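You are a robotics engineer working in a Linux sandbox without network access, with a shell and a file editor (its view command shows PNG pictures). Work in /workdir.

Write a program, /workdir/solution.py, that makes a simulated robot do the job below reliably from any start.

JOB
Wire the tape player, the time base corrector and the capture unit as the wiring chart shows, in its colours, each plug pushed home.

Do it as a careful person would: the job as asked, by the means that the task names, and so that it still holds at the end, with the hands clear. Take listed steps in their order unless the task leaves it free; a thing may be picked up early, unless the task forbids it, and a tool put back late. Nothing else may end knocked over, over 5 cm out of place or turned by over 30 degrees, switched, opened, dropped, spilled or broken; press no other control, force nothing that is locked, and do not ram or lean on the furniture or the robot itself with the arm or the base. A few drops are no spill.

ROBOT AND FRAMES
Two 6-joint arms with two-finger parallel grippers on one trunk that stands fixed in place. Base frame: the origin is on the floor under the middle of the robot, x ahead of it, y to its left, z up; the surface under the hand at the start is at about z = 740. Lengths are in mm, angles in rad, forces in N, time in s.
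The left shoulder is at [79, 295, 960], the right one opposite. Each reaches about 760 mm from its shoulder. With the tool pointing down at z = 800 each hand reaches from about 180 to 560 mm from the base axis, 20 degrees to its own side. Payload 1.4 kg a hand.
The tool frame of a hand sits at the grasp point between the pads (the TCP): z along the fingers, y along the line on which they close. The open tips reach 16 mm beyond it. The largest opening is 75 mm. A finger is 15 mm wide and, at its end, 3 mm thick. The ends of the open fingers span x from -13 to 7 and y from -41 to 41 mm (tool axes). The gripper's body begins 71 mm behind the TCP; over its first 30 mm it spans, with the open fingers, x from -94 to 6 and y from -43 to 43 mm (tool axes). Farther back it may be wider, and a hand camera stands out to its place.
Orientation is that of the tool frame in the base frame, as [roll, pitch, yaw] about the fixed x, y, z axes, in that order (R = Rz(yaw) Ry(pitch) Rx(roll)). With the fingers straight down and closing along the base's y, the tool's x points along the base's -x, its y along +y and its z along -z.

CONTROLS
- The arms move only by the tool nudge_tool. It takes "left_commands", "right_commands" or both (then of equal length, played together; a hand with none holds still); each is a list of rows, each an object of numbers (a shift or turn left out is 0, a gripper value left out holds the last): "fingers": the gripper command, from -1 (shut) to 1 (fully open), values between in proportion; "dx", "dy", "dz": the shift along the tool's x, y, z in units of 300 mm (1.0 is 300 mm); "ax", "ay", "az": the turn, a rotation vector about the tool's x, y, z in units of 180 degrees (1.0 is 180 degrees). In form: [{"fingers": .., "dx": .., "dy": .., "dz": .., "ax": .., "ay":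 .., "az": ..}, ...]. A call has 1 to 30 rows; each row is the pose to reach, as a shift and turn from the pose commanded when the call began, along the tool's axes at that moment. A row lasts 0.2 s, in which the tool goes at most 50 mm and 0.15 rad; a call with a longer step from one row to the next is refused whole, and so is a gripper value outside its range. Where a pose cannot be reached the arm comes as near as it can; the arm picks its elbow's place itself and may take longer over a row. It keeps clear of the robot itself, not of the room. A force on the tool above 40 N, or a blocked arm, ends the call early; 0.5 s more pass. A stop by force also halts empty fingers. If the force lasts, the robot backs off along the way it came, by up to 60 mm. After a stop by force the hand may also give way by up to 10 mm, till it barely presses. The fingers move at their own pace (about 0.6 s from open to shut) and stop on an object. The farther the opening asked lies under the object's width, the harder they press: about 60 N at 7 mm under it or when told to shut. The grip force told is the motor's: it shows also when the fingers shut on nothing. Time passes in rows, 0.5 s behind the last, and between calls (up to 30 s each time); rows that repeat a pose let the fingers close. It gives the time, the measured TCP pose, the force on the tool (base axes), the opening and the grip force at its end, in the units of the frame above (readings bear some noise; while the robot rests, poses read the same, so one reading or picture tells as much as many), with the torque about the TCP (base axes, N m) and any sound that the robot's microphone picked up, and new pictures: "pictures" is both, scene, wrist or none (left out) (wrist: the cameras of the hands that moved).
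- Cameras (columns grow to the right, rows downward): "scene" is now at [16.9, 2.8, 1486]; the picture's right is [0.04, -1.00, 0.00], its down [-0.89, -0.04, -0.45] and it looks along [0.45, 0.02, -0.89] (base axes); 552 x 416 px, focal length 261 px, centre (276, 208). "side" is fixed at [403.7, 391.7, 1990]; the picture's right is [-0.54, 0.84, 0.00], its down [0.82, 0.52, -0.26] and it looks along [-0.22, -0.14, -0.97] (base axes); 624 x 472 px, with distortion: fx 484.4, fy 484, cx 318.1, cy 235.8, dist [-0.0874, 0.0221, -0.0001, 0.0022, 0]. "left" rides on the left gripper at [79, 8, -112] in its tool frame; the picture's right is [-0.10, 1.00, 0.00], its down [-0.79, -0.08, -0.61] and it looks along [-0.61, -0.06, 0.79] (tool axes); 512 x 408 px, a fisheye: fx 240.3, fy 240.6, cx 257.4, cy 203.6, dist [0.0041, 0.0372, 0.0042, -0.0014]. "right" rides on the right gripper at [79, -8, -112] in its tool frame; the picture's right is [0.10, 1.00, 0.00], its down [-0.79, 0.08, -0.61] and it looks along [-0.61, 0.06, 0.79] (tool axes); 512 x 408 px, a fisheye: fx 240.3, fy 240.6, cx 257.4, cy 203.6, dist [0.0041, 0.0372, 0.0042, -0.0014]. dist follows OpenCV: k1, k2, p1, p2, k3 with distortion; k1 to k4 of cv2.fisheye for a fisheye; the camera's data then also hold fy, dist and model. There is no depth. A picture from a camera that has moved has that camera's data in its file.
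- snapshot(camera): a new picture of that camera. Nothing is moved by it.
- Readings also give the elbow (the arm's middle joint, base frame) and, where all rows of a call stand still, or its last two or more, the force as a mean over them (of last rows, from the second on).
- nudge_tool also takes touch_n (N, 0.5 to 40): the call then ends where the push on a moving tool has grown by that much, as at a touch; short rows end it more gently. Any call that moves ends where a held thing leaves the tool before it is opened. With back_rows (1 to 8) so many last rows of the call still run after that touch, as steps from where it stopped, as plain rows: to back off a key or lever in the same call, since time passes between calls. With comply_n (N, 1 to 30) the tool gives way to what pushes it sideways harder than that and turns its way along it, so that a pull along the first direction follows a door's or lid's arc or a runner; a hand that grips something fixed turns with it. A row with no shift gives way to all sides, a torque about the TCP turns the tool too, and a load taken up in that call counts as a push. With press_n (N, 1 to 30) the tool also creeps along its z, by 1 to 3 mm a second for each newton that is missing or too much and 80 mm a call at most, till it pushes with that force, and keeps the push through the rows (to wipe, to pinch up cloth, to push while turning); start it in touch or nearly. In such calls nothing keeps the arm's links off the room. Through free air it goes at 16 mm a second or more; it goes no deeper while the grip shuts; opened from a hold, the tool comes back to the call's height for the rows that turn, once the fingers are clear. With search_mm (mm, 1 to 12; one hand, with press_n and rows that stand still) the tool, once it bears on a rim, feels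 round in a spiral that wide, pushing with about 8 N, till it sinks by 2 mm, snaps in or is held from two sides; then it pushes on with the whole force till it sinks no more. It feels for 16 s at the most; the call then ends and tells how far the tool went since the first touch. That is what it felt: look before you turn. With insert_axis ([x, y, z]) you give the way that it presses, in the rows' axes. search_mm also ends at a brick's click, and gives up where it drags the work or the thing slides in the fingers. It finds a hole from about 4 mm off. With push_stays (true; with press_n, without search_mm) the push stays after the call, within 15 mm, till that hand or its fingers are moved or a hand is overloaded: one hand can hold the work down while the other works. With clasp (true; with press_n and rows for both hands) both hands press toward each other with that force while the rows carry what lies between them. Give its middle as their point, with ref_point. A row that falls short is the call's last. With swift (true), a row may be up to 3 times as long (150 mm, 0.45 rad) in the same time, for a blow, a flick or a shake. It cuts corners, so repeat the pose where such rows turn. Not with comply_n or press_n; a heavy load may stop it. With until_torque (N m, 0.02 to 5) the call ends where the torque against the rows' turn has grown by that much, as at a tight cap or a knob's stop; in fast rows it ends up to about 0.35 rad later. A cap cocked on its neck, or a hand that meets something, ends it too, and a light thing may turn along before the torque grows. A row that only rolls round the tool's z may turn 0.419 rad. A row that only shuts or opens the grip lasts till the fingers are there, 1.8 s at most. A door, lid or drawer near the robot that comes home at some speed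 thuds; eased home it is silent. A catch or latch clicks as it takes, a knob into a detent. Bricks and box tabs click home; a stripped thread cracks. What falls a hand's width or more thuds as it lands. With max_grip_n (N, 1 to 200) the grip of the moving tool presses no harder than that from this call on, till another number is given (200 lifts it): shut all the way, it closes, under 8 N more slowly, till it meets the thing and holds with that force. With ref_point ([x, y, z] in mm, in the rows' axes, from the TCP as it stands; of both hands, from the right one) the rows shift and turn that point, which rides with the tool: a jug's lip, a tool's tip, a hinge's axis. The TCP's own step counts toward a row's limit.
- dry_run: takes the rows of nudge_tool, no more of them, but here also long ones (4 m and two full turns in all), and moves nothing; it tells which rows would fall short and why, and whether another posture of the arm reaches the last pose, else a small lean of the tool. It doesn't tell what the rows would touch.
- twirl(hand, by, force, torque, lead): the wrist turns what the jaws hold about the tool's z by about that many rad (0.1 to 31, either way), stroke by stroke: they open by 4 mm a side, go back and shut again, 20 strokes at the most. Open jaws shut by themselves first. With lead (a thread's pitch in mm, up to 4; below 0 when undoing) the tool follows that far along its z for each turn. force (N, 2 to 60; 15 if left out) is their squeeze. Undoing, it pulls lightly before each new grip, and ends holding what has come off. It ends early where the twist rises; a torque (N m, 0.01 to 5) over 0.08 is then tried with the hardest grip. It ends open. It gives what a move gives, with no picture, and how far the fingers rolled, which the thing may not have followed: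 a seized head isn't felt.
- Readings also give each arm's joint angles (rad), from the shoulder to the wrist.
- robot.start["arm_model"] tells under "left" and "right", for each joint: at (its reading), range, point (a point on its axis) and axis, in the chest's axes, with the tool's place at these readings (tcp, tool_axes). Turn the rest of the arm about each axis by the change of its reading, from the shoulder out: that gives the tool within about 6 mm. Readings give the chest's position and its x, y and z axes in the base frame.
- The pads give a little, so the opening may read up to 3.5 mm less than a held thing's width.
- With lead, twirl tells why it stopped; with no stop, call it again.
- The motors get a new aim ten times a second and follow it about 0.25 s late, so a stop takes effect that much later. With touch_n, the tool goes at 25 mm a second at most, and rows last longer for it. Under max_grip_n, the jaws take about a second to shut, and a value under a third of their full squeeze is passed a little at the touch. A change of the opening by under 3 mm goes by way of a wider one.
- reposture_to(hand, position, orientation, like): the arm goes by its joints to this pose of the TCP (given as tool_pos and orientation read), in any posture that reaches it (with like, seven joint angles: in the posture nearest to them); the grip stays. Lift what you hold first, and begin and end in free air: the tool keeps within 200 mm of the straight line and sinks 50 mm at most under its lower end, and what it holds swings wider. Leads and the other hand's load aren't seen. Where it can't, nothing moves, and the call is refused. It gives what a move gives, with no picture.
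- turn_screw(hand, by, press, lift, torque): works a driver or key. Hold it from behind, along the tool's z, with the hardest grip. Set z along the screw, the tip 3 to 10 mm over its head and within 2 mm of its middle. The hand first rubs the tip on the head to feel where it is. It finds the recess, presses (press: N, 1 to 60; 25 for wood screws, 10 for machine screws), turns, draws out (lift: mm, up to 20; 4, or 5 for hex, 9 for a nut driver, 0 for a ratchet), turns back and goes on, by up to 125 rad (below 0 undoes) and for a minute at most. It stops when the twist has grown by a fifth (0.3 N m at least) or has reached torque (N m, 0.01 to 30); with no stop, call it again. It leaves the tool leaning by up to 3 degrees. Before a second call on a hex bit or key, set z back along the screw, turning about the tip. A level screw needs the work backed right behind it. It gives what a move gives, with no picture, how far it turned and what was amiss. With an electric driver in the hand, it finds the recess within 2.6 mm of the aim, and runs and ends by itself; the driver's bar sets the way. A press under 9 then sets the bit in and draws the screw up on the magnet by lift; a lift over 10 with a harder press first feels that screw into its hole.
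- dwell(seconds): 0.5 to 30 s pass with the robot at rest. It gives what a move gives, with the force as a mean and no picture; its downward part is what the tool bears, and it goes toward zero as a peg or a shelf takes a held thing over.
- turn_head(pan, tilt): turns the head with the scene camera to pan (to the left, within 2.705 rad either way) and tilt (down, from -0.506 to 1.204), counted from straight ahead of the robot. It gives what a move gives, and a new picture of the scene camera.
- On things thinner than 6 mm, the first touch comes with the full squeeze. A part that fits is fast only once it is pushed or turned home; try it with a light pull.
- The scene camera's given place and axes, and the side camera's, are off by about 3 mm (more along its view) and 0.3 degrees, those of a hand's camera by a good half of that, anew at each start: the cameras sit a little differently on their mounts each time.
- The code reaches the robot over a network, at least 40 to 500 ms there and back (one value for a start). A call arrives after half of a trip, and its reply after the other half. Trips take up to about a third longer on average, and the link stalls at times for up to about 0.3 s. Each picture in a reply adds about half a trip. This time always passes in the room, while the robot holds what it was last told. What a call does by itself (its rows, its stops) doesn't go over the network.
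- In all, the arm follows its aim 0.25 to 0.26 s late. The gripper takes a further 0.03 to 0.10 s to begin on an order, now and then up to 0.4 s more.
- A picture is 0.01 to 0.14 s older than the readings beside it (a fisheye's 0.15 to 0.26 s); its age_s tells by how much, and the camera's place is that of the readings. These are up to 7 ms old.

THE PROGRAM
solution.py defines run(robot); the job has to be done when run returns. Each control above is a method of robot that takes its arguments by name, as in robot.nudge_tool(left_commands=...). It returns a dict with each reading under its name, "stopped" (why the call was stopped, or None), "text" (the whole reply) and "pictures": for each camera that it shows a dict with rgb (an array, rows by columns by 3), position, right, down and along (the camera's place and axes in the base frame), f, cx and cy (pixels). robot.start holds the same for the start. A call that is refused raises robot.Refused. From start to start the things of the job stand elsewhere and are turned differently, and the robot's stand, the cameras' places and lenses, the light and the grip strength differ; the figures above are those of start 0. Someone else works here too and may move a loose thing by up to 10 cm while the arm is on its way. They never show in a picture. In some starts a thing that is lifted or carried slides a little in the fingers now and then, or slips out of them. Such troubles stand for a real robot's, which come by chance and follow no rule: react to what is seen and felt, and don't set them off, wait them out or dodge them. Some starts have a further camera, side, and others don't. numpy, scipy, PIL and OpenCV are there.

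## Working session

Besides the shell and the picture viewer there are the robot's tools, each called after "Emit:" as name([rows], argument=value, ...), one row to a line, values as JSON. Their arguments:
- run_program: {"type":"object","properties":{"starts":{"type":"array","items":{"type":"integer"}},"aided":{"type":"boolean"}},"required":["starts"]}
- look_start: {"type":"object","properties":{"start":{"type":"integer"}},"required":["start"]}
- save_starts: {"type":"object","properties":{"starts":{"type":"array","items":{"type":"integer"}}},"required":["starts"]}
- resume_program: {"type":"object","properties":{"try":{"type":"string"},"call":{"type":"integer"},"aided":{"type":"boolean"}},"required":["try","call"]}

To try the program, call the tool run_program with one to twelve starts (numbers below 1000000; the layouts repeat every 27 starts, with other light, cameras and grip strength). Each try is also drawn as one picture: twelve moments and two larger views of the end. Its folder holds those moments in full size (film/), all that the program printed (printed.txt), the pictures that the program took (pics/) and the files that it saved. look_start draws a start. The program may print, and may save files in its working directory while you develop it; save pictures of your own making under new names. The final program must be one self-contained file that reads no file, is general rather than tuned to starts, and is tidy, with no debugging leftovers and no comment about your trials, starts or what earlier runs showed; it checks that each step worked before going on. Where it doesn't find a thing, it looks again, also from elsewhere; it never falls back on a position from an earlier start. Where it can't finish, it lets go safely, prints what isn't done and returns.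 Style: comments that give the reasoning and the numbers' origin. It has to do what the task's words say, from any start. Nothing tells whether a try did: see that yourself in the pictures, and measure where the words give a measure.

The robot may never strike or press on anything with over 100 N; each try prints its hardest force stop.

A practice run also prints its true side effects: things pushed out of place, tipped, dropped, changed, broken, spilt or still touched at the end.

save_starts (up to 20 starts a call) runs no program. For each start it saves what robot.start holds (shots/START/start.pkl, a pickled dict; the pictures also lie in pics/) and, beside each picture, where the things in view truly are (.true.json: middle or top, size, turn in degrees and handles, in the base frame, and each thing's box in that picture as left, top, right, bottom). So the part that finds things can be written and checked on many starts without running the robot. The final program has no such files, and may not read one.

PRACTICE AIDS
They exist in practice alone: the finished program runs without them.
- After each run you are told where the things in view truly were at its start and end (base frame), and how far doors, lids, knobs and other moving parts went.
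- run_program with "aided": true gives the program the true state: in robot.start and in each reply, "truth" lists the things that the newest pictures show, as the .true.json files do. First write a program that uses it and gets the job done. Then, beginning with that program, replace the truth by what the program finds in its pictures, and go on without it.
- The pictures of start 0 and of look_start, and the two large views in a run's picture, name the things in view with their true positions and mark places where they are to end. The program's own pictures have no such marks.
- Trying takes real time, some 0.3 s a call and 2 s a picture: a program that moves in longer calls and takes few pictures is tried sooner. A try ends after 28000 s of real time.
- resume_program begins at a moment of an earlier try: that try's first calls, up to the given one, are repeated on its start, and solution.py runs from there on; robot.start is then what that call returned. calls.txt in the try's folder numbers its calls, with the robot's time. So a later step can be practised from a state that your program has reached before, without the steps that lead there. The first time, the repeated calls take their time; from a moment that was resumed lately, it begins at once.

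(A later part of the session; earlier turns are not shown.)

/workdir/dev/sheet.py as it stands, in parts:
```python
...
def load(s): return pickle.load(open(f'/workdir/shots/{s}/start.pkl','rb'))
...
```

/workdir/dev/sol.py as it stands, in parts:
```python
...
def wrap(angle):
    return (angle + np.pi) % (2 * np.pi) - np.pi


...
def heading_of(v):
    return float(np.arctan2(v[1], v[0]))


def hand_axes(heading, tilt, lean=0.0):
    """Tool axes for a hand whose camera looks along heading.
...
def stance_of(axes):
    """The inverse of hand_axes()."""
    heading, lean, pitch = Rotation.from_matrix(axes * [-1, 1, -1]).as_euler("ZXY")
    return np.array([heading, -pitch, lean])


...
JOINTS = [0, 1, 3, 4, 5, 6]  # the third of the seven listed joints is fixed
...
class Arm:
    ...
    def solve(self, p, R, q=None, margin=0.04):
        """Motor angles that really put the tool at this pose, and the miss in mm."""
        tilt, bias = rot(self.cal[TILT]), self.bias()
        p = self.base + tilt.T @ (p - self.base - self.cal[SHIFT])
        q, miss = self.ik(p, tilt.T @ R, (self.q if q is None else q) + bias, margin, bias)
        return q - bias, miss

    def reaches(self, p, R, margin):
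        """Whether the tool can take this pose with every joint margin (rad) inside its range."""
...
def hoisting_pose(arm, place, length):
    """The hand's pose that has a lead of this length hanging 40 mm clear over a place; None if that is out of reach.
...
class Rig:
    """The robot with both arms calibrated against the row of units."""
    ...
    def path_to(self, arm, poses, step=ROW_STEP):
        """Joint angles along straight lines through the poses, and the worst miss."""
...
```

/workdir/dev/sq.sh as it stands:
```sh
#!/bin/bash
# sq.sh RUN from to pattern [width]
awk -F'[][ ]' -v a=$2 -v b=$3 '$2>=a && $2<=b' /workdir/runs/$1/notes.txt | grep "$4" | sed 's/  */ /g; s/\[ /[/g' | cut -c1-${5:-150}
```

```bash
cd /workdir/dev; cp final029.py ../solution.py; for s in 113 59 5 32; do ./t.sh 031_start$s; done; ./sq.sh 031_start113 186 220 "send\|way\|TEXT\|LAID\|look" 220
```

```text
031_start113 
[10] 5y s2,43 h62 q0.92 L^ (-25,35,0)@12>303,25,h-65
[40] 5y s301,125 h-62 q0.92 L x-4 x-5 home |3y ok
[151] 4y s485,205 h-124 q0.94 L BODY@159 w0 failed
[179] 4y s508,172 h-126 q0.94 R^ (20,-8,-18)@22>328,-150,h65 BODY@197
031_start59 
[10] 5y s2,43 h61 q0.88 L^ (-25,35,0)@12>298,24,h-65 |5y ok |3y ok
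[122] 4y s486,206 h-123 q0.95 L BODY@129 w0 failed
[149] 4y s509,172 h-126 q0.93 R^ (20,-8,-18)@22>273,-50,h65 THUD@167 SLIP@167 SLIP@167
031_start5 
[10] 5y s3,40 h61 q0.89 L^ (0,35,-10)@12>300,23,h-65 |5y ok |3y ok
[113] 4y s486,205 h-124 q0.95 L BODY@122 home
031_start32 
[10] 5y s3,41 h61 q0.90 L^ (0,35,-10)@12>302,23,h-65 |5y ok |3y ok
[114] 4y s486,205 h-124 q0.94 L BODY@121 home
[186 432s] look right 0 tcp [258.89 -205.84 788.03] V32
[187 435s] send right 7 slack [0.18 0.84 0.88 -0.63 -0.39 0.48] F [-0.5 -0.2 1.3] w 22.50 None
[188 438s] send right 7 slack [-0.06 0.81 0.83 -0.67 0.92 -0.71] F [1. -0.4 0.8] w 22.50 None
[189 439s] send right 2 slack [0.07 0.07 0.14 -0.27 0.15 -0. ] F [0.8 -1. -0.8] w 22.50 None
[190 441s] send right 3 slack [0.04 0.04 0.19 -0.31 0.14 0.08] F [-1.4 -0.9 0.3] w 13.30 None
[191 442s] send right 2 slack [0. 0.02 0. -0.03 0. 0. ] F [0.9 -1.1 0. ] w 13.30 None
[192 444s] send right 3 slack [-0.05 0.1 -0.08 0.1 -0.03 -0.08] F [0.1 -1.5 0.3] w 12.60 None
[193 445s] send right 2 slack [0. 0. 0. 0. 0. 0.] F [0.5 -0.8 -0.1] w 12.60 None
[194 450s] send right 19 slack [-0.19 -1.02 -1.23 2.04 0. -0.56] F [0.5 -0.5 -1.2] w 12.60 None
[195 454s] send right 18 slack [0.18 -1.08 -0.37 0.36 1.32 -0.22] F [0. 0.1 -1.9] w 12.60 None
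[196 459s] send right 20 slack [0.54 -0.6 1.15 0.2 1.21 1.72] F [-0.4 0.8 0.4] w 12.60 None
[197 461s] TEXT right hand out of reach, approached as far as the arm can: row 6 (row 6: the arm would meet the robot's body; short by 43.0 mm and 0.105 rad)
[197 461s] send right 25 slack [42.79 79.89 -56.85 9.79 0.58 9.01] F [2.1 -1.3 -1.1] w 12.60 None
[198 465s] TEXT right hand out of reach, approached as far as the arm can: row 10 (row 10: joint 4, 6 at its end (1 is at the shoulder); short by 4.0 mm and 0.0 rad)
[198 465s] send right 18 slack [0.36 -0.06 2.56 2.79 -0.66 2.57] F [-1.4 -0.3 -0.3] w 12.60 None
[199 469s] send right 19 slack [0.7 0.11 2.16 1.03 1.17 0.59] F [-1.1 0.3 0.4] w 12.60 None
[200 471s] TEXT right hand out of reach, approached as far as the arm can: row 2 (row 2: the arm would meet the robot's body; short by 9.0 mm and 0.035 rad)
[200 471s] send right 19 slack [2.07 -0.42 5.49 2.88 1.21 2.18] F [0.3 -0.4 0.5] w 12.60 None
[201 472s] TEXT right hand out of reach, approached as far as the arm can: row 1 (row 1: the arm would meet the robot's body; short by 9.0 mm and 0.017 rad)
[201 472s] send right 18 slack [4.05 3.56 11.09 0.93 1.21 0.2 ] F [0.8 0.4 1.1] w 12.60 None
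[202 473s] TEXT right hand out of reach, approached as far as the arm can: row 2 (row 2: the arm would meet the robot's body; short by 30.0 mm and 0.105 rad)
[202 473s] send right 19 slack [6.59 11.07 24.4 -1.23 1.09 -1.18] F [0.3 -1.7 0.2] w 12.60 None
[203 474s] TEXT right hand out of reach, approached as far as the arm can: row 1 (row 1: the arm would meet the robot's body; short by 34.0 mm and 0.122 rad)
[203 474s] send right 28 slack [15.8 33.89 82.21 -1.22 -3.94 -1.21] F [-0.4 -0.3 -0.7] w 12.60 None
[204 475s] TEXT right hand out of reach, approached as far as the arm can: row 1 (row 1: the arm would meet the robot's body; short by 34.0 mm and 0.14 rad)
[204 475s] send right 22 slack [23.26 21.67 82.17 -1.12 -7.12 -1.15] F [-0.3 -0.6 -0.1] w 12.60 None
[205 477s] TEXT right hand out of reach, approached as far as the arm can: row 1 (row 1: the arm would meet the robot's body; short by 42.0 mm and 0.14 rad)
[205 477s] send right 30 slack [71.2 10.98 39.84 -1.02 -40.86 -1.15] F [0.2 -0.3 -0.3] w 12.60 None
[206 478s] TEXT right hand out of reach, approached as far as the arm can: row 1 (row 1: the arm would meet the robot's body; short by 42.0 mm and 0.14 rad)
[206 478s] send right 17 slack [71.17 10.78 42.41 -1.27 -41.86 -1.5 ] F [0.9 -1. -0.5] w 12.60 None
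[206 478s] way 950 False room 109.08 miss 1.27 jump 0.53
[207 483s] send right 20 slack [2.93 2.62 -0.24 1.89 2.2 -0.36] F [-1.3 -0.1 -2.5] w 12.60 None
[208 488s] send right 22 slack [-1.76 2.53 2.56 -2.18 2.98 -0.94] F [0.1 -0.1 1. ] w 12.60 None
[209 490s] send right 5 slack [-0.12 2.25 1.25 -1.69 1.14 -0.78] F [-0.7 0. 1. ] w 12.60 None
[210 490s] look right 4 tcp [336.42 -127.84 792.89] V33
[211 493s] send right 8 slack [-0.23 1.65 1.57 -1.16 1.36 0.72] F [-0.7 0. 0.8] w 12.60 None
[212 495s] send right 4 slack [-0.15 1.67 1.45 -0.97 1.36 0.67] F [1.2 0.4 1.1] w 12.60 None
[213 497s] send right 5 slack [-0.08 1.45 1.48 1.15 1.41 0.48] F [-1.2 -0.3 1.6] w 12.60 None
[214 500s] send right 9 slack [-0.15 1.61 1.64 -0.96 1. -1.07] F [-0.1 0.2 2.2] w 12.60 None
[215 501s] send right 2 slack [0.16 0.16 -0.03 -0.18 0.1 -0.02] F [-1.9 -0.9 0.9] w 12.60 None
[215 501s] LAID <yellow [331.1 -146.9 747.7] h64.8 p7.0 s0.00> 12.60
[216 502s] send right 2 slack [-0. -0.01 0.05 -0.04 0. -0. ] F [-0.8 -1.4 -0.7] w 12.60 None
[217 504s] send right 3 slack [0.05 0.07 -0. 0.04 0.05 0.05] F [-1.1 -0.8 -0.5] w 25.50 None
[218 507s] send right 12 slack [0.67 -1.44 -0.12 1.36 -0.03 0.37] F [0.4 -0.1 -2.1] w 25.50 None
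[218 507s] way 810 False room 28.05 miss 0.00 jump 0.10
[219 512s] send right 19 slack [0.31 -1.15 0.1 0.95 0.98 0.93] F [0. -0.5 -0.5] w 74.60 None
[220 512s] look right 5 tcp [296.79 -49.29 906.14] V34
```

```bash
cd /workdir/dev; for r in ../runs/0{19,20,28,31}_start*; do n=$(grep -c "robot's body" $r/notes.txt); m=$(grep "out of reach" $r/notes.txt | grep -o "short by [0-9.]* mm" | awk '$3>10' | wc -l); b=$(grep "robot's body" $r/notes.txt | sed 's/^\[\([0-9]*\) .*short by \([0-9.]*\) mm and \([0-9.]*\).*/\1:\2/' | head -8 | tr '\n' ' '); [ $n -gt 0 -o $m -gt 0 ] && echo "$(basename $r) body=$n big=$m $b"; done; ./sq.sh 031_start59 160 172 "send\|way\|TEXT\|LAID\|look" 200;  ./sq.sh 031_start113 151 168 "send\|way\|TEXT\|LAID\|look\|down\|grip" 200
```

```text
020_start27 body=0 big=1 
020_start36 body=0 big=1 
031_start113 body=11 big=6 159:3.0 161:3.0 167:4.0 197:43.0 200:9.0 201:9.0 202:30.0 203:34.0 
031_start32 body=1 big=0 121:6.0 
031_start5 body=2 big=0 122:8.0 128:4.0 
031_start59 body=2 big=0 129:4.0 137:3.0 
[160 350s] send right 3 slack [0.14 0.21 0.05 -0.27 -0.01 0.03] F [-1. 0.5 0.2] w 12.80 None
[161 351s] send right 2 slack [0. 0.02 0. -0.03 0. 0. ] F [-0.4 0.3 0.1] w 12.80 None
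[162 352s] send right 3 slack [0.08 -0.01 0.02 -0.03 -0.02 0.08] F [0. 1.3 -1.2] w 12.50 None
[163 353s] send right 2 slack [-0.02 -0. 0.05 -0.04 0. -0.02] F [-1. 0.4 0.7] w 12.50 None
[164 356s] send right 12 slack [0.77 -0.9 -0.9 1.33 -1.25 0.56] F [0.4 -0.8 -1.5] w 12.50 None
[165 361s] send right 18 slack [-0.13 -1.68 -0.5 1.18 -0.8 0.05] F [0.1 0.5 -2.1] w 12.50 None
[166 365s] send right 18 slack [0.89 -0.67 -0.87 -0.62 1.78 0.24] F [0.2 0.3 -2. ] w 11.70 None
[167 367s] TEXT heard: thud
[167 367s] TEXT stopped in row 7 (right hand): the held thing left the tool; the commanded pose is now the measured one
[167 367s] send right 21 slack [0. 0. 0. 0. 0. 0.] F [0.6 -0.7 -1.6] w 0.10 stopped in row 7 (right hand): the held thing left the tool; the commanded pose is now the measured one
[168 371s] send right 18 slack [-0.06 -7.14 6.43 -21.32 2.91 -23.18] F [-0.3 1.6 1.5] w 0.10 None
[169 376s] send right 21 slack [-1.41 -0.3 1.3 -0.99 -1.53 1.2 ] F [-0.9 0.4 1.5] w 0.10 None
[170 381s] TEXT stopped in row 17 (right hand): the arm was blocked; the commanded pose is now the measured one
[170 381s] send right 17 slack [0. 0. 0. 0. 0. 0.] F [-0.2 0.4 -0.5] w 0.10 stopped in row 17 (right hand): the arm was blocked; the commanded pose is now the measured one
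[170 381s] way 950 False room 104.21 miss 8.86 jump 0.15
[171 386s] send right 22 slack [0.26 1.36 -0.92 1.36 -0.47 0.2 ] F [-0.7 -1.2 -2.4] w 0.10 None
[172 390s] send right 19 slack [0.91 1.24 1.14 -1.57 -2.19 -0.5 ] F [0.4 0.4 1.1] w 0.10 None
[151 342s] look right 5 tcp [301.81 -213.4 902.56] V25
[151 342s] way 810 False room 97.70 miss 10.42 jump 0.09
[152 349s] send right 18 slack [-0.41 1.47 -1.57 2.01 -0.29 -0.97] F [-1.5 1.1 -2.2] w 74.70 None
[152 349s] way 810 False room 24.01 miss 0.01 jump 0.13
[153 354s] send left 21 slack [0.25 0.56 -0.65 -1.76 -2.12 -0.36] F [-0.5 2. -0.7] w 28.10 None
[154 358s] send left 16 slack [0.26 1.47 -0.63 1.02 -1.59 -0.69] F [-1.9 3.4 -1. ] w 28.10 None
[155 358s] look left 0 tcp [237.15 -161.13 854.48] V26
[156 361s] send left 7 slack [0.49 2.03 -0.01 -0.6 -1.22 0.45] F [0.1 -0.1 0.4] w 28.10 None
[157 363s] send left 5 slack [0.47 1.51 -1.18 0.82 -1.16 0.67] F [-1.1 3.5 0.4] w 28.10 None
[158 363s] look left 0 tcp [231.33 -162.82 781.17] V27
[159 365s] TEXT left hand out of reach, approached as far as the arm can: row 2 (row 2: the arm would meet the robot's body; short by 3.0 mm and 0.0 rad)
[159 365s] send left 7 slack [0.52 3.67 1.26 -4.32 -1.15 0.74] F [0.1 -0.1 -0.1] w 28.10 None
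[160 367s] send left 5 slack [0.57 3.45 1.22 -4.29 -1.03 0.8 ] F [-0.7 0.7 0.7] w 28.10 None
[161 369s] TEXT left hand out of reach, approached as far as the arm can: row 2 (row 2: the arm would meet the robot's body; short by 3.0 mm and 0.0 rad)
[161 369s] send left 5 slack [0.62 3.41 1.33 -4.46 -0.84 0.89] F [0. 0.4 1. ] w 28.10 None
[162 370s] send left 5 slack [0.61 3.32 1.29 -4.48 1.09 1.02] F [0.4 -0.6 0.9] w 28.10 None
[163 372s] send left 5 slack [0.55 3.39 0.99 -4.53 1.06 0.99] F [0.5 -0.9 0.1] w 28.10 None
[164 374s] send left 5 slack [0.47 3.34 1.15 -4.96 0.98 0.96] F [-1.1 0.8 0.1] w 28.10 None
[165 378s] send left 15 slack [0.46 3.96 1.32 -5.04 0.95 1.13] F [0.8 0.2 0.7] w 28.10 None
[166 382s] send left 17 slack [0.41 4.09 1.26 -5.88 0.81 0.92] F [-0.6 1.6 1.7] w 28.10 None
[167 386s] TEXT left hand out of reach, approached as far as the arm can: row 14 (row 14: the arm would meet the robot's body; short by 4.0 mm and 0.0 rad)
[167 386s] send left 17 slack [0.44 4.6 1.35 -6.69 0.82 1. ] F [0.6 0.4 1.2] w 28.10 None
[168 387s] send left 2 slack [0.32 0.63 0.35 -4.52 0.13 0.26] F [0. -0.5 -1.5] w 28.10 None
[168 387s] down [-11.58 -20.28 14.32] [0. -0.5 -1.5]
```

```bash
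cd /workdir/dev; cat > w1.py <<'E'
import sys,pickle,numpy as np
from sol import *
np.set_printoptions(suppress=True,precision=2,linewidth=200)
L=pickle.load(open(f'/workdir/runs/{sys.argv[1]}/log.pkl','rb'))
a,b=int(sys.argv[2]),int(sys.argv[3])
print(L['start']['arm_model']['right']['range'])
for i in range(a-1,b):
    n,k,r=L['calls'][i]
    if n!='nudge_tool': continue
    side='left' if 'left_commands' in k else 'right'
    R=Rotation.from_euler('xyz',r[side+'_orientation']).as_matrix()
    print(i+1,side[0],np.array(r[side+'_tool_pos']).round(),np.degrees(stance_of(R)).round(),np.array(r[side+'_joint angles'])[JOINTS],np.array(r[side+'_elbow']).round(),len(k[side+'_commands']))
print([k for k in r]); print(L['calls'][a+3][2]['text'][:1500])
E
python w1.py 031_start113 193 210; python w1.py 031_start113 152 164 | head -14
```

```text
[[-2.58309, 3.01942], [-1.53589, 2.05949], [0.0, 0.0], [0.03491, 3.05433], [-1.53589, 1.53589], [0.03491, 3.10669], [-2.05949, 2.05949]]
193 r [ 257. -201.  760.] [-104.   -8.  -15.] [0.11 0.36 2.52 0.46 1.35 1.93] [ 174. -287. 1206.] 2
194 r [ 260. -203.  920.] [-104.   -8.  -14.] [ 0.1  -0.1   2.22  1.2   1.35  1.93] [  54. -299. 1222.] 19
195 r [ 272. -212. 1078.] [-82.  20.  24.] [ 0.59 -0.39  1.78  1.51  2.06  2.04] [  -6. -345. 1202.] 18
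196 r [ 253. -140. 1205.] [-12.  84.  43.] [ 1.4  -0.42  1.74  1.52  3.06  2.03] [  46. -385. 1200.] 20
197 r [ 183.  -14. 1240.] [ 7. 85. 46.] [ 1.72 -0.16  1.45  1.39  3.07  1.92] [  66. -324. 1221.] 25
198 r [ 182.  -35. 1234.] [ 6. 84. 46.] [ 1.73 -0.23  1.5   1.48  3.06  2.  ] [  65. -338. 1216.] 18
199 r [ 181.  -43. 1216.] [ 7. 84. 43.] [ 1.74 -0.25  1.59  1.52  3.06  2.05] [  67. -347. 1216.] 19
200 r [ 180.  -39. 1211.] [ 7. 84. 42.] [ 1.74 -0.24  1.59  1.52  3.06  2.05] [  65. -342. 1216.] 19
201 r [ 180.  -39. 1211.] [ 7. 84. 42.] [ 1.74 -0.24  1.59  1.52  3.06  2.05] [  65. -342. 1216.] 18
202 r [ 179.  -38. 1211.] [ 7. 84. 42.] [ 1.74 -0.23  1.59  1.53  3.06  2.06] [  68. -340. 1218.] 19
203 r [ 179.  -38. 1211.] [ 7. 84. 42.] [ 1.74 -0.23  1.59  1.53  3.06  2.06] [  68. -340. 1218.] 28
204 r [ 179.  -38. 1211.] [ 7. 84. 42.] [ 1.74 -0.23  1.59  1.53  3.06  2.06] [  68. -340. 1218.] 22
205 r [ 179.  -38. 1211.] [ 7. 84. 42.] [ 1.75 -0.23  1.59  1.53  3.06  2.06] [  68. -340. 1218.] 30
206 r [ 179.  -38. 1211.] [ 7. 84. 42.] [ 1.75 -0.23  1.59  1.53  3.06  2.06] [  68. -340. 1218.] 17
207 r [ 259.  -87. 1088.] [38. 40. 18.] [ 0.65 -0.36  1.83  0.95  1.33  0.21] [   3. -343. 1208.] 20
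208 r [ 319. -102.  854.] [66. -3. -1.] [ 0.73  0.48  1.74  0.95  1.62 -0.42] [ 166. -203. 1191.] 22
209 r [ 335. -117.  795.] [65. -5. -3.] [ 0.68  0.62  1.79  0.78  1.65 -0.44] [ 197. -188. 1173.] 5
['stopped', 'text', 'taken', 'truth']
time_s: 461.3
left_tool_pos: [232.0, 354.7, 1040.9]
left_orientation: [3.127, 0.09, 2.885]
left_contact_force: [-0.5, -0.3, -1.2]
left_torque: [-0.03, -0.06, 0.04]
left_gripper_width: 28.0
left_grip_force: 0.0
left_joint angles: [-0.222, -0.248, 0.0, 1.784, 1.518, 1.541, -0.476]
left_elbow: [18.2, 289.8, 1215.3]
right_tool_pos: [182.7, -14.1, 1240.5]
right_orientation: [1.653, 0.757, 1.805]
right_contact_force: [2.1, -1.3, -1.1]
right_torque: [-0.06, 0.03, 0.0]
right_gripper_width: 12.6
right_grip_force: 57.4
right_joint angles: [1.717, -0.164, 0.0, 1.45, 1.393, 3.074, 1.918]
right_elbow: [66.3, -324.0, 1220.7]
right hand out of reach, approached as far as the arm can: row 6 (row 6: the arm would meet the robot's body; short by 43.0 mm and 0.105 rad)
right joints allow a turn about the tool's z of: [0.175, -0.698]
chest position: [-0.3, -0.1, 959.9]
chest axes: [[1.0, 0.0, 0.0], [0.0, 1.0, 0.0], [0.0, 0.0, 1.0]]
stops so far: 3
[[-2.58309, 3.01942], [-1.53589, 2.05949], [0.0, 0.0], [0.03491, 3.05433], [-1.53589, 1.53589], [0.03491, 3.10669], [-2.05949, 2.05949]]
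152 r [ 238. -409. 1042.] [-1.  5. -3.] [-0.45 -0.16  1.72  1.48  1.58 -0.44] [  36. -290. 1219.] 18
153 l [238.  87. 951.] [-68.  23.   4.] [ 0.89 -0.18  2.12  0.81  1.51 -0.3 ] [  46.  320. 1219.] 21
154 l [ 230. -182.  871.] [-125.   37.    6.] [ 1.14  0.69  1.4   0.61  1.08 -0.95] [ 139.  131. 1165.] 16
156 l [ 224. -186.  800.] [-124.   37.    6.] [ 1.15  0.8   1.51  0.38  1.08 -0.94] [ 146.  108. 1142.] 7
157 l [ 223. -186.  797.] [-125.   37.    5.] [ 1.15  0.81  1.5   0.39  1.07 -0.94] [ 145.  107. 1143.] 5
159 l [ 222. -185.  794.] [-125.   37.    5.] [ 1.15  0.81  1.5   0.39  1.07 -0.94] [ 146.  108. 1141.] 7
160 l [ 222. -185.  792.] [-125.   37.    5.] [ 1.16  0.82  1.5   0.39  1.07 -0.94] [ 148.  100. 1141.] 5
161 l [ 222. -185.  792.] [-125.   37.    5.] [ 1.16  0.82  1.5   0.39  1.07 -0.94] [ 148.  100. 1141.] 5
162 l [ 221. -184.  790.] [-125.   37.    4.] [ 1.16  0.82  1.5   0.39  1.07 -0.94] [ 148.  100. 1141.] 5
163 l [ 220. -182.  789.] [-125.   36.    4.] [ 1.16  0.82  1.5   0.39  1.07 -0.94] [ 148.  100. 1141.] 5
164 l [ 220. -181.  789.] [-125.   36.    4.] [ 1.16  0.82  1.51  0.4   1.07 -0.94] [ 148.  100. 1141.] 5
['stopped', 'text', 'time_s', 'left_tool_pos', 'left_orientation', 'left_contact_force', 'left_mean force', 'left_torque', 'left_gripper_width', 'left_grip_force', 'left_joint angles', 'left_elbow', 'right_tool_pos', 'right_orientation', 'right_contact_force', 'right_mean force', 'right_torque', 'right_gripper_width', 'right_grip_force', 'right_joint angles', 'right_elbow', "left joints allow a turn about the tool's z of", 'chest position', 'chest axes', 'stops so far', 'truth']
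time_s: 361.4
```

```bash
cd /workdir/dev; ./t.sh 019_start32 | head -8; ./t.sh 021_start5 | head -6;  ./t.sh 028_start59 | head -8; cat h2.py; ls ../runs | grep -c .; free -m | head -2; nproc
```

```text
019_start32 
[8] 5y s3,39 h61 q0.89 L^ (0,35,-10)@12>302,27,h-65
[39] 5y s294,121 h-60 q0.92 L x0 x0 home |3y ok
[140] 4y s509,171 h-126 q0.94 R^ (20,-8,-18)@22>326,-178,h64 |4y ok
[202] 6y s436,155 h-4 q0.88 R (0,-8,0)@12>327,-101,h-65 |6y ok
[263] 1r s613,-6 h-131 q0.90 R^ (25,15,0)@12>328,124,h35 w0 failed
[290] 1r s584,26 h-122 q0.89 R^ (12,-8,0)@12>302,-1,h-0
[327] 1r s308,109 h41 q0.83 L POP, POP@341 home
021_start5 FAULTS dangle 3 drop 2 top
[10] 5y s2,41 h62 q0.91 L^ (0,35,-10)@12>300,23,h-65
[40] 5y s303,124 h-62 q0.91 L x-2 x-2 home |3y ok
[149] 4y s508,172 h-126 q0.94 R^ (20,-8,-18)@22>325,-176,h65 SLIP@161 SLIP@161 w0 failed
[170] 4y s505,179 h-124 q0.94 R^ (20,-8,-18)@22>325,-151,h65 BODY@186 THUD@203 |4y ok
[266] 6y s282,169 h167 q0.74 R (0,15,0)@12>300,-126,h-65 gone HAUL 4 left to 4 None POP@300 home
028_start59 
[10] 5y s2,42 h61 q0.88 L^ (0,35,-10)@12>298,24,h-65 |5y ok |3y ok |4y ok
[168] 6y s499,163 h-91 q0.94 L x-13 partly w15 PUSHED 6 0.97 home
[249] 1r s614,-6 h-130 q0.90 R^ (25,15,0)@12>343,100,h35 gone
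[259] 1r s574,26 h-127 q0.89 R^ (20,-8,18)@12>298,75,h0
[295] 1r s247,110 h8 q0.95 L (0,15,0)@12>299,299,h65
[317] 1r s11,137 h39 q0.93 L (0,15,0)@12>344,299,h65 |1r ok
[378] 8r s580,136 h-99 q0.92 L x-6 home
import pickle,time,sys
from u import *
from sol import *
import sol
class Stub:
    def __init__(s,st): s.start=st
class NoClutter:
    def around(s,p): return 0.0
for n in map(int,sys.argv[1:]):
    st=pickle.load(open(f'/workdir/shots/{n}/start.pkl','rb')); job=Job(Stub(st)); row=job.row
    row.place=pickle.load(open('rows27.pkl','rb'))[n]
    P=[Plug(col,cc-d*(14 if col=='yellow' else 24),d) for col,cc,d in plugs0(n)]
    o=[]
    for lead in job.leads:
        lead.trailing=row.point(ROW_MIDDLE-260*lead.side,130)
        for pl in sorted(P,key=lambda p:row.local(p.middle)[1]):
            s,out,_=row.local(pl.middle)
            if pl.colour!=lead.colour or (s<270)!=(lead.side>0): continue
            t=time.time(); r=job.plan_for(lead,pl,NoClutter(),(6.,-2.))
            d='None' if not r else f"{r[1].arm.side[0]}{'H' if r[4] is not None else '-'} r{r[1].risk:.1f}"+(f">{row.local(r[2].joint)[0]:.0f},h{np.degrees(r[2].heading):.0f}" if r[2] else '')
            o.append(f"{lead.colour[0]}{out:.0f}:{d}({time.time()-t:.0f}s)")
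        row.plugged|=set(lead.sockets)
    print(n,np.round(row.place[:2]),*o,flush=True)
145
               total        used        free      shared  buff/cache   available
Mem:            3984         375        3451          13         410        3609
2
```

```bash
cd /workdir/dev; cat parts/30_row.py | sed -n 1,140p
```

```text
# ---------------------------------------------------------------- the row of units

# The three units are screwed down side by side with their fronts in one plane.
# Each socket from left to right: name, ring colour, distance from the first
# (mm), the width of its label (mm) and its unit. All measured in hand-camera pictures.
SOCKETS = [
    ("player L OUT", "white", 0.0, 28, 0),
    ("player R OUT", "red", 50.7, 29, 0),
    ("player TIMECODE", "grey", 104.6, 49, 0),
    ("player VIDEO OUT", "yellow", 161.5, 50, 0),
    ("corrector VIDEO OUT", "yellow", 258.1, 50, 1),
    ("corrector VIDEO IN", "yellow", 329.9, 42, 1),
    ("capture VIDEO IN", "yellow", 425.3, 42, 2),
    ("capture L IN", "white", 487.9, 19.5, 2),
    ("capture R IN", "red", 538.5, 20, 2),
]
SOCKET_S = np.array([s[2] for s in SOCKETS])
SOCKET_Z = TABLE_Z + 35.0
LABEL_RISE = 20.8
ROW_MIDDLE = 270.0
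# Each unit: from and to along the row, height of its top over the table, colours of panel and print.
UNITS = [(-37, 198, 92, (115, 103, 88), (45, 40, 35)),
         (221, 367, 76, (36, 44, 66), (125, 120, 115)),
         (390, 576, 82, (36, 34, 32), (125, 120, 115))]
UNIT_DEPTH = 125
RING_RGB = {"white": (160, 150, 140), "red": (100, 40, 35), "grey": (68, 63, 61), "yellow": (122, 96, 42)}


def mark_picture(socket, label, step, blur):
    """What a socket's ring (or its label, blurred to a bar) looks like from straight ahead."""
    _, colour, _, width, box = SOCKETS[socket]
    half = (width / 2 + 3, 7) if label else (14, 14)
    fine = step / 4
    s, z = np.meshgrid(*[np.arange(-4 * round(h / step), 4 * round(h / step) + 1) * fine for h in half])
    picture = np.zeros(s.shape + (3,), np.float32) + np.float32(UNITS[box][3])
    if label:
        picture[(np.abs(s) < width / 2) & (np.abs(z) < 4.4)] = UNITS[box][4]
    else:
        for radius, rgb in ((12.6, (30, 28, 26)), (11.3, RING_RGB[colour]), (8, (108, 100, 95)), (3.5, (35, 33, 31))):
            picture[np.hypot(s, z) < radius] = rgb
    return np.ascontiguousarray(cv2.GaussianBlur(picture, (0, 0), blur / fine)[::4, ::4])


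def best_match(image, template):
    """Score and sub-pixel offset from the image's middle of the best match; score 0 at the border."""
    scores = cv2.matchTemplate(image, template, cv2.TM_CCOEFF_NORMED)
    _, score, _, (col, row) = cv2.minMaxLoc(scores)
    if not (0 < col < scores.shape[1] - 1 and 0 < row < scores.shape[0] - 1):
        return 0.0, np.zeros(2)
    peak = [at + 0.5 * (a - c) / (a - 2 * b + c - 1e-9)
            for at, (a, b, c) in ((col, scores[row, col - 1:col + 2]), (row, scores[row - 1:row + 2, col]))]
    return score, np.array(peak) - (np.array(scores.shape[::-1]) - 1) / 2


def search_rings(view):
    """Finds the row with no knowledge of its place: {socket: pixel}, empty if it isn't seen."""
    found, step = [], 1.5
    y, z = np.meshgrid(np.arange(480, -481, -step), np.arange(90, -91, -step) + SOCKET_Z)
    for x in (370, 410, 450, 495, 545, 600):  # trial distances, a tenth apart: the ring's size must fit
        plane = np.stack([np.full_like(y, x), y, z], -1)
        flat = view.sample(view.rgb, plane).astype(np.float32)
        for socket in (0, 1, 2, 3, 4, 6, 7, 8):  # each pairing of ring and panel colour
            template = mark_picture(socket, False, step, 1.5)
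            scores = cv2.matchTemplate(flat, template, cv2.TM_CCOEFF_NORMED)
            half = template.shape[0] // 2
            for r, c in zip(*np.nonzero((scores > 0.62) & (scores == cv2.dilate(scores, np.ones((9, 9)))))):
                found.append((scores[r, c], SOCKETS[socket][1], view.pixels(plane[r + half, c + half])))
    rings = []
    for _, colour, pixel in sorted(found, key=lambda f: -f[0]):
        if len(rings) < 20 and all(np.linalg.norm(pixel - other) > 5 for _, other in rings):
            rings.append((colour, pixel))
    if len(rings) < 5:
        return {}
    pixels = np.array([pixel for _, pixel in rings])
    places = view.at_height(pixels, SOCKET_Z)
    fits = np.array([[c == s[1] or {c, s[1]} == {"white", "grey"} for c, _ in rings] for s in SOCKETS])
    # Any two rings, taken for two sockets, predict all the others.
    best, best_gaps = 0.0, None
    pairs = np.argwhere(fits)
    for i, a in pairs:
        for j, b in pairs[pairs[:, 0] > i + 1]:
            along = (places[b] - places[a]) / (SOCKET_S[j] - SOCKET_S[i])
            if 0.7 < -along[1] < 1.4 and abs(along[0]) < 0.7:
                expected = view.pixels(places[a] + np.outer(SOCKET_S - SOCKET_S[i], along))
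                gaps = np.linalg.norm(expected[:, None] - pixels, axis=2) + 99 * ~fits
                score = np.exp(-(gaps.min(1) / 6) ** 2).sum()
                if score > best:
                    best, best_gaps = score, gaps
    if best < 4.2:
        return {}
    return {i: pixels[gaps.argmin()] for i, gaps in enumerate(best_gaps) if gaps.min() < 8}


class Row:
    """The place of the row and the calibration of both arms, in one Kalman filter.

    The rings and labels are landmarks of known spacing, so every picture of them
    tells where the hand really is. Working in the row's frame makes the arms'
    reading errors of several degrees drop out.
    """

    def __init__(self, arms):
        self.arms = list(arms)
        self.place = np.array([480.0, 0.0, 0.0])  # x, y of the middle, and heading into the panels
        self.cov = np.diag(np.r_[150, 150, 0.3, np.tile(ARM_SPREAD, 2)] ** 2)
        self.plugged = set()
        for arm in self.arms:
            # The fingertips are known to be read within some millimetres in the working area.
            q, _ = arm.solve(np.array([380, 150 * arm.sign, 820]), hand_axes(0, 0.4))
            jac = np.zeros((3, len(self.cov)))
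            jac[:, self.columns(arm)] = arm.sensitivity(arm.pose(q)[0], q)[3:]
            gain = self.cov @ jac.T @ np.linalg.inv(jac @ self.cov @ jac.T + 5.0 ** 2 * np.eye(3))
            self.cov -= gain @ jac @ self.cov

    def columns(self, arm):
        return 3 + len(arm.cal) * self.arms.index(arm) + np.arange(len(arm.cal))

    @property
    def heading(self):
        return self.place[2]

    @property
    def inward(self):
        return direction(self.heading)

    def point(self, s, out=0.0, z=SOCKET_Z):
        """World point(s) s along the row from the first socket and out in front of the panels."""
        s, out, z = (np.asarray(a, float)[..., None] for a in (s, out, z))
        return (np.r_[self.place[:2], 0] + (s - ROW_MIDDLE) * direction(self.heading - np.pi / 2)
                - out * self.inward + z * UP)

    def local(self, points):
        """The inverse of point(): s, out and z."""
        d = np.asarray(points) - np.r_[self.place[:2], 0]
        return d @ direction(self.heading - np.pi / 2) + ROW_MIDDLE, -d @ self.inward, d[..., 2]

    def jacobian(self, view, marks):
        """Predicted pixels of marks (s, z), and their derivative by the filter's state."""
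```

```bash
cd /workdir/dev; cat > w2.py <<'E'
# extract start pose of each hoist from the dev logs (aided or not)
import sys,pickle,glob,re,gc,numpy as np
out=[]
for r in sorted(glob.glob('/workdir/runs/028_start*')+glob.glob('/workdir/runs/020_start*')+glob.glob('/workdir/runs/019_start*')+glob.glob('/workdir/runs/031_start*')):
    try: L=pickle.load(open(r+'/log.pkl','rb'))
    except Exception as e: print(r,e); continue
    calls=[(n,k,x) for n,k,x in L['calls']]
    seq=[(i,'left' if 'left_commands' in k else 'right',x) for i,(n,k,x) in enumerate(calls) if n=='nudge_tool']
    j=0
    while j<len(seq):
        i,side,x=seq[j]
        if x[side+'_tool_pos'][2]>1130 and x[side+'_gripper_width']<16:
            a=j
            while a>0 and seq[a][2][side+'_tool_pos'][2]>830: a-=1
            b=j
            while b<len(seq)-1 and seq[b][1]==side and seq[b][2][side+'_tool_pos'][2]>1000: b+=1
            out.append((r.split('/')[-1],side,[(s[0]+1,s[2][side+'_tool_pos'],s[2][side+'_orientation'],s[2][side+'_joint angles'],s[2][side+'_gripper_width'],'short by' in s[2]['text']) for s in seq[a:b+1]],L['start']))
            j=b
        j+=1
    del L,calls,seq; gc.collect()
pickle.dump(out,open('hoists.pkl','wb')); print(len(out))
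E
time python w2.py
cat > w3.py <<'E'
import pickle
from sol import *
H=pickle.load(open('hoists.pkl','rb'))
for run,side,seq,st in H:
    S=[np.degrees(stance_of(Rotation.from_euler('xyz',s[2]).as_matrix())) for s in seq]
    Q=np.array([s[3] for s in seq])[:,JOINTS]; P=np.array([s[1] for s in seq]); k=P[:,2].argmax()
    if Q[:,4].max()>2.6 or Q[:,4].min()<.5 or abs(S[k][1]-120)>20 or sum(s[5] for s in seq)>1 or seq[-1][4]<2:
        print(run,side[0],seq[0][0],P[0].round(),S[0].round(),'q6',Q[0,5].round(2),'->',P[k].round(),S[k].round(),'q5',Q[:,4].min().round(2),Q[:,4].max().round(2),'short',sum(s[5] for s in seq),'w',seq[-1][4])
E
python w3.py
```

```text
152
019_start32 r 151 [ 256. -200.  760.] [-105.   -9.  -14.] q6 1.94 -> [ 271. -136. 1204.] [-17.  84.  41.] q5 1.29 3.13 short 3 w 12.5
019_start32 r 305 [ 410. -269.  759.] [-105.   -8.    3.] q6 1.74 -> [ 346. -333. 1385.] [-2. 98. 17.] q5 1.38 2.41 short 0 w 12.8
019_start32 l 551 [294. 178. 760.] [71. 35. -3.] q6 2.01 -> [ 292.  369. 1518.] [ 17. 125.   1.] q5 1.58 2.8 short 0 w 12.6
019_start38 r 95 [ 299. -353.  758.] [-91.  38.   2.] q6 1.67 -> [ 343. -388. 1232.] [-16. 119.   4.] q5 1.58 2.64 short 0 w 12.2
019_start43 r 120 [ 353. -320.  760.] [-95.  40.  -2.] q6 1.91 -> [ 413. -386. 1218.] [-15. 115.   2.] q5 1.62 2.66 short 0 w 12.1
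019_start44 l 287 [253. 159. 763.] [ 82. -11.  -4.] q6 1.77 -> [ 230.  247. 1517.] [-21. 126.  -1.] q5 1.08 2.96 short 0 w 12.7
019_start46 r 94 [ 360. -244.  759.] [-74.  38.  -2.] q6 1.74 -> [ 416. -389. 1217.] [-17. 115.   2.] q5 1.68 2.66 short 0 w 12.3
019_start52 r 90 [ 255. -222.  758.] [-67.  37.  -2.] q6 1.92 -> [ 304. -336. 1229.] [-10. 117.   0.] q5 1.64 2.7 short 0 w 12.5
019_start52 l 283 [247. 325. 755.] [84. 34.  4.] q6 1.66 -> [ 313.  318. 1479.] [  4. 116.   1.] q5 1.5 2.67 short 0 w 12.7
020_start27 r 228 [ 338. -302.  794.] [-70.  38.  -4.] q6 1.42 -> [ 368. -287. 1223.] [ -2. 116.  -2.] q5 1.71 2.62 short 0 w 12.1
020_start27 r 308 [ 330. -131.  763.] [-67.  39.  -5.] q6 2.0 -> [ 352. -263. 1468.] [  0. 114.  -4.] q5 1.56 2.67 short 0 w 12.5
020_start27 l 427 [267. 322. 789.] [99. 34. -3.] q6 1.98 -> [ 315.  369. 1506.] [ 14. 122.   2.] q5 1.45 2.73 short 0 w 12.5
020_start29 r 122 [ 409. -312.  783.] [-103.   37.   -0.] q6 2.02 -> [ 395. -287. 1229.] [ -1. 118.   4.] q5 1.56 2.65 short 0 w 12.3
020_start30 l 428 [405. 196. 788.] [75. 37.  6.] q6 1.81 -> [ 395.  259. 1472.] [ -4. 116.   2.] q5 1.56 2.67 short 0 w 12.5
020_start31 l 27 [476. 204. 786.] [84. 36. -0.] q6 1.9 -> [ 448.  282. 1234.] [ -3. 119.  -0.] q5 1.57 2.63 short 0 w 12.7
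020_start31 r 129 [ 335. -226.  758.] [-80.  38.   0.] q6 1.97 -> [ 397. -334. 1233.] [ -6. 118.   1.] q5 1.56 2.66 short 0 w 12.1
020_start31 l 518 [351. 208. 791.] [77. 36.  0.] q6 1.9 -> [ 424.  322. 1484.] [  3. 118.  -0.] q5 1.57 2.69 short 0 w 12.8
020_start33 r 152 [ 421. -274.  792.] [-96.  36.  -1.] q6 1.98 -> [ 416. -284. 1226.] [  1. 117.  -2.] q5 1.6 2.64 short 0 w 12.5
020_start33 r 256 [ 450. -121.  793.] [-67.  36.  -2.] q6 1.78 -> [ 429. -273. 1484.] [  3. 118.  -2.] q5 1.58 2.65 short 0 w 12.6
020_start33 l 387 [329. 210. 786.] [71. 36. -1.] q6 1.84 -> [ 431.  366. 1482.] [ 10. 117.  -2.] q5 1.46 2.68 short 0 w 12.4
020_start36 r 288 [451. -81. 788.] [-72.  36.  12.] q6 2.02 -> [ 403. -210. 1500.] [ 12. 121.   0.] q5 1.52 2.72 short 0 w 12.2
020_start39 l 21 [372. 183. 788.] [67. 36. -6.] q6 1.75 -> [ 368.  332. 1258.] [  5. 124.  -2.] q5 1.56 2.7 short 0 w 12.7
020_start39 l 332 [302. 298. 793.] [80. 36. -6.] q6 1.7 -> [ 351.  360. 1510.] [ 11. 123.  -1.] q5 1.54 2.69 short 0 w 12.6
020_start47 l 22 [414. 312. 785.] [98. 35. -1.] q6 1.89 -> [ 394.  336. 1235.] [  5. 120.  -1.] q5 1.55 2.61 short 0 w 12.2
020_start47 r 99 [ 277. -159.  782.] [-67.  33.  -3.] q6 1.99 -> [ 349. -276. 1233.] [  3. 117.  -6.] q5 1.54 2.68 short 0 w 12.3
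020_start47 l 399 [291. 249. 786.] [84. 35. -1.] q6 2.0 -> [ 374.  366. 1485.] [ 11. 119.  -1.] q5 1.55 2.71 short 0 w 12.3
020_start49 r 142 [ 292. -185.  788.] [-61.  36.  -2.] q6 1.8 -> [ 363. -386. 1224.] [-19. 115.  -1.] q5 1.66 2.77 short 0 w 12.7
020_start51 l 21 [430. 121. 786.] [74. 35. -1.] q6 1.95 -> [ 442.  284. 1237.] [ -2. 119.  -2.] q5 1.61 2.66 short 0 w 12.5
020_start51 r 103 [ 436. -368.  787.] [-110.   41.    0.] q6 2.02 -> [ 428. -336. 1234.] [ -6. 119.   1.] q5 1.59 2.68 short 0 w 12.5
020_start51 r 192 [ 478. -193.  789.] [-87.  36.   0.] q6 1.97 -> [ 430. -314. 1484.] [ -3. 118.   1.] q5 1.6 2.66 short 0 w 12.7
020_start53 l 27 [470. 262. 787.] [89. 38. -1.] q6 1.88 -> [ 442.  289. 1240.] [  0. 121.  -0.] q5 1.62 2.65 short 0 w 12.3
020_start64 r 95 [ 366. -281.  759.] [-92.  38.   4.] q6 1.99 -> [ 372. -288. 1232.] [  2. 119.   4.] q5 1.6 2.64 short 0 w 12.4
020_start64 l 304 [308. 228. 792.] [79. 37. -3.] q6 2.0 -> [ 366.  372. 1489.] [ 13. 119.  -1.] q5 1.58 2.75 short 0 w 12.2
028_start55 l 436 [358.  50. 790.] [56. 37.  5.] q6 1.88 -> [ 449.  319. 1474.] [  3. 116.   2.] q5 1.54 2.69 short 0 w 12.4
028_start58 l 23 [482. 208. 789.] [91. 36.  0.] q6 2.02 -> [ 449.  283. 1226.] [ -1. 119.   0.] q5 1.6 2.74 short 0 w 12.7
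028_start58 r 101 [ 295. -205.  786.] [-75.  36.   1.] q6 2.0 -> [ 394. -332. 1235.] [ -5. 119.   1.] q5 1.56 2.76 short 0 w 12.5
028_start58 l 338 [349. 205. 788.] [80. 36.  1.] q6 1.97 -> [ 428.  318. 1484.] [  4. 118.   1.] q5 1.6 2.71 short 0 w 12.3
028_start59 l 462 [326. 228. 764.] [83. 35. -3.] q6 2.0 -> [ 301.  372. 1508.] [ 17. 121.  -0.] q5 1.58 2.95 short 0 w 12.7
028_start61 r 152 [ 299. -347.  789.] [-107.   38.    1.] q6 2.03 -> [ 349. -438. 1232.] [-28. 117.   0.] q5 1.64 2.86 short 0 w 12.3
028_start66 l 22 [374. 185. 790.] [68. 33. -6.] q6 1.73 -> [ 368.  334. 1260.] [  5. 124.  -2.] q5 1.56 2.68 short 0 w 12.7
028_start66 l 372 [301. 302. 791.] [81. 36. -6.] q6 1.7 -> [ 355.  368. 1508.] [ 11. 123.  -1.] q5 1.52 2.67 short 0 w 12.7
028_start67 l 20 [412. 355. 757.] [101.  38.   5.] q6 1.83 -> [ 424.  335. 1214.] [  8. 115.   3.] q5 1.61 2.7 short 0 w 12.3
028_start67 l 369 [304. 290. 788.] [92. 38.  5.] q6 1.97 -> [ 399.  371. 1465.] [ 14. 114.   3.] q5 1.61 2.77 short 0 w 12.0
028_start69 l 22 [290. 213. 784.] [79. 36.  4.] q6 2.02 -> [ 362.  278. 1223.] [ -2. 116.   3.] q5 1.59 2.83 short 0 w 12.5
028_start69 r 108 [ 333. -285.  785.] [-78.  35.   5.] q6 1.65 -> [ 332. -331. 1250.] [ -5. 122.  -1.] q5 1.46 2.68 short 0 w 12.3
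028_start69 l 371 [301. 239. 785.] [78. 35.  3.] q6 1.88 -> [ 388.  312. 1480.] [  4. 117.   2.] q5 1.58 2.73 short 0 w 12.4
028_start70 r 108 [ 312. -273.  789.] [-82.  39.  -1.] q6 1.87 -> [ 419. -386. 1211.] [-15. 114.   3.] q5 1.06 2.74 short 0 w 12.4
028_start73 r 135 [ 320. -214.  792.] [-77.  41.  -1.] q6 2.01 -> [ 413. -389. 1217.] [-17. 115.   3.] q5 1.66 2.79 short 0 w 12.3
028_start73 r 230 [ 426. -187.  781.] [-66.  38.  -4.] q6 1.64 -> [ 448. -369. 1468.] [-12. 114.   3.] q5 1.66 2.61 short 0 w 12.2
028_start73 l 396 [354. 125. 786.] [71. 33. -3.] q6 2.0 -> [ 418.  271. 1493.] [ -8. 121.  -2.] q5 1.48 2.66 short 0 w 12.6
028_start75 l 25 [476. 135. 787.] [80. 33. -4.] q6 1.97 -> [ 428.  185. 1259.] [-18. 124.  -1.] q5 1.55 2.65 short 0 w 12.5
028_start75 l 294 [336. 168. 786.] [70. 33. -4.] q6 1.91 -> [ 413.  220. 1505.] [-15. 123.  -2.] q5 1.53 2.6 short 0 w 12.3
028_start77 l 22 [342. 255. 787.] [84. 35. -3.] q6 1.89 -> [ 339.  287. 1244.] [ -4. 121.  -1.] q5 1.52 2.76 short 0 w 12.6
028_start77 r 219 [ 396. -276.  786.] [-100.   18.    2.] q6 1.87 -> [ 303. -323. 1494.] [ -5. 120.   5.] q5 1.61 2.74 short 0 w 12.6
028_start77 l 337 [252. 275. 757.] [84. 36. -2.] q6 2.0 -> [ 329.  316. 1492.] [  3. 119.   1.] q5 1.5 2.94 short 0 w 12.5
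028_start80 l 25 [472. 263. 786.] [89. 37. -2.] q6 1.84 -> [ 441.  285. 1236.] [ -1. 120.   0.] q5 1.6 2.64 short 0 w 12.5
028_start80 r 233 [ 470. -238.  787.] [-89.  35.  -0.] q6 1.91 -> [ 412. -318. 1500.] [ -4. 121.  -3.] q5 1.46 2.66 short 0 w 12.6
031_start113 r 193 [ 257. -201.  760.] [-104.   -8.  -15.] q6 1.93 -> [ 183.  -14. 1240.] [ 7. 85. 46.] q5 1.33 3.07 short 9 w 12.6
031_start59 r 164 [ 267. -180.  792.] [-105.   -9.  -14.] q6 2.02 -> [ 245. -261. 1164.] [ -4. 104.  18.] q5 1.32 3.02 short 0 w 0.1
real	0m3.262s
user	0m1.002s
sys	0m2.071s
```

```bash
cd /workdir/dev; cat > w4.py <<'E'
import pickle,time
from sol import *
class Stub:
    def __init__(s,st): s.start=st
st=pickle.load(open('/workdir/shots/5/start.pkl','rb')); rig=Rig(Stub(st)); arm=rig.arms['right']
rng=np.random.default_rng(0); res=[]
def ev(poses):
    path,miss=rig.path_to(arm,poses,20); Q=np.array(path)
    return miss,Q[:,4].max(),np.abs(np.diff(Q,axis=0)).max(),Q[:,1].min()
t=time.time()
while len(res)<220 and time.time()-t<200:
    p=np.array([rng.uniform(220,470),rng.uniform(-400,40),785]); bearing=heading_of(p-arm.base)
    h=bearing-np.radians(rng.uniform(60,125)) if rng.random()<.85 else bearing+np.radians(rng.uniform(-60,120))
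    R=hand_axes(h,np.radians(rng.choice([-8,15,35])),np.radians(rng.choice([0,0,10,-10,18,-18])))
    if not arm.reaches(p,R,0.03): continue
    seed=np.array([bearing,0.5,2.0,0.7,1.57,-np.clip(wrap(h-bearing),-2,2)]); arm.q=arm.solve(p,R,seed)[0]
    L=rng.choice([460,712]); land=np.array([rng.choice([291,316,341,366,416]),rng.uniform(-390,-200),740])
    top=hoisting_pose(arm,land,L)
    if not top: continue
    tp,ax=top; tp=tp+55*(ax@np.array([-.57,0,.82]))*[1,1,0]
    rise=np.r_[p[:2],980]; th=heading_of(tp-arm.base)
    r=[ev([(rise,R),(tp,ax)])]
    for f,tilt in ((0.0,35),(0.25,35),(0.25,60),(0.5,60),(0.5,80)):
        m=rise+f*(tp-rise); r.append(ev([(rise,R),(m,hand_axes(heading_of(m-arm.base),np.radians(tilt))),(tp,ax)]))
    for f,tilt in ((0.3,60),):
        m=rise+f*(tp-rise); r.append(ev([(rise,R),(m,hand_axes(th,np.radians(tilt))),(tp,ax)]))
    res.append((p,h,L,land,np.array(r)))
A=np.array([r[4] for r in res]); print(A.shape)
for k in range(A.shape[1]):
    print(k,'miss>5',(A[:,k,0]>5).sum(),'>30',(A[:,k,0]>30).sum(),'>60',(A[:,k,0]>60).sum(),'q5>2.9',(A[:,k,1]>2.9).sum(),'max',A[:,k,1].max().round(2),'jump',np.percentile(A[:,k,2],[50,90,100]).round(2),'q2min',A[:,k,3].min().round(2))
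print(np.c_[A[:,0,0],A[:,0,1],A[:,0,2],A[:,4,0],A[:,4,1]][np.argsort(-A[:,0,1])[:40]].round(2))
E
python w4.py
```

```text
(220, 7, 4)
0 miss>5 93 >30 70 >60 57 q5>2.9 2 max 3.03 jump [0.16 0.26 0.56] q2min -1.13
1 miss>5 79 >30 60 >60 44 q5>2.9 0 max 2.25 jump [0.12 0.18 0.38] q2min -1.17
2 miss>5 79 >30 60 >60 44 q5>2.9 0 max 2.25 jump [0.14 0.19 0.38] q2min -1.12
3 miss>5 79 >30 60 >60 44 q5>2.9 0 max 2.31 jump [0.13 0.22 0.39] q2min -1.18
4 miss>5 81 >30 61 >60 44 q5>2.9 0 max 2.32 jump [0.15 0.19 0.42] q2min -1.12
5 miss>5 80 >30 60 >60 44 q5>2.9 0 max 2.5 jump [0.13 0.22 0.41] q2min -1.18
6 miss>5 80 >30 61 >60 44 q5>2.9 0 max 2.85 jump [0.13 0.2  0.4 ] q2min -1.15
[[336.21   3.03   0.56  77.72   2.32]
 [283.77   2.9    0.36 105.4    2.3 ]
 [ 13.16   2.89   0.39   3.01   2.3 ]
 [243.1    2.88   0.34  87.88   2.3 ]
 [256.76   2.88   0.4  256.76   2.29]
 [107.99   2.86   0.18 107.99   2.31]
 [ 75.22   2.86   0.22   4.44   2.29]
 [ 96.25   2.84   0.37  96.25   2.08]
 [149.72   2.84   0.35 149.72   2.29]
 [ 86.21   2.83   0.21  62.03   2.29]
 [168.08   2.83   0.31 154.69   2.08]
 [122.13   2.8    0.25  55.23   2.29]
 [  0.01   2.8    0.31   0.01   2.28]
 [ 80.71   2.78   0.22  28.72   2.28]
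 [ 18.03   2.77   0.28  18.03   2.29]
 [170.08   2.76   0.28 168.2    2.08]
 [ 59.28   2.76   0.2   39.06   2.27]
 [  0.     2.76   0.23   0.01   1.79]
 [ 90.27   2.76   0.21  67.59   2.28]
 [192.95   2.75   0.33 192.95   2.09]
 [ 64.79   2.74   0.17   0.01   2.04]
 [ 22.06   2.74   0.2    0.01   2.28]
 [150.67   2.74   0.18 147.14   2.28]
 [ 18.38   2.73   0.27  18.38   2.08]
 [  0.01   2.73   0.2    0.01   2.24]
 [155.7    2.72   0.27 155.7    2.29]
 [  0.01   2.72   0.25   0.01   2.24]
 [ 39.5    2.72   0.2    0.01   2.06]
 [ 60.16   2.72   0.2   56.34   2.29]
 [  0.03   2.72   0.26   0.01   2.05]
 [  0.01   2.71   0.16   0.01   2.26]
 [213.08   2.71   0.3  213.08   2.28]
 [ 88.2    2.71   0.2   88.2    2.04]
 [200.72   2.71   0.26 195.55   2.26]
 [  0.01   2.7    0.12   0.01   2.24]
 [  0.01   2.7    0.2    0.01   2.26]
 [230.51   2.7    0.21  88.75   2.11]
 [  6.91   2.7    0.19   0.01   1.84]
 [ 10.83   2.7    0.17  10.37   2.27]
 [ 28.35   2.7    0.14  28.35   2.24]]
```

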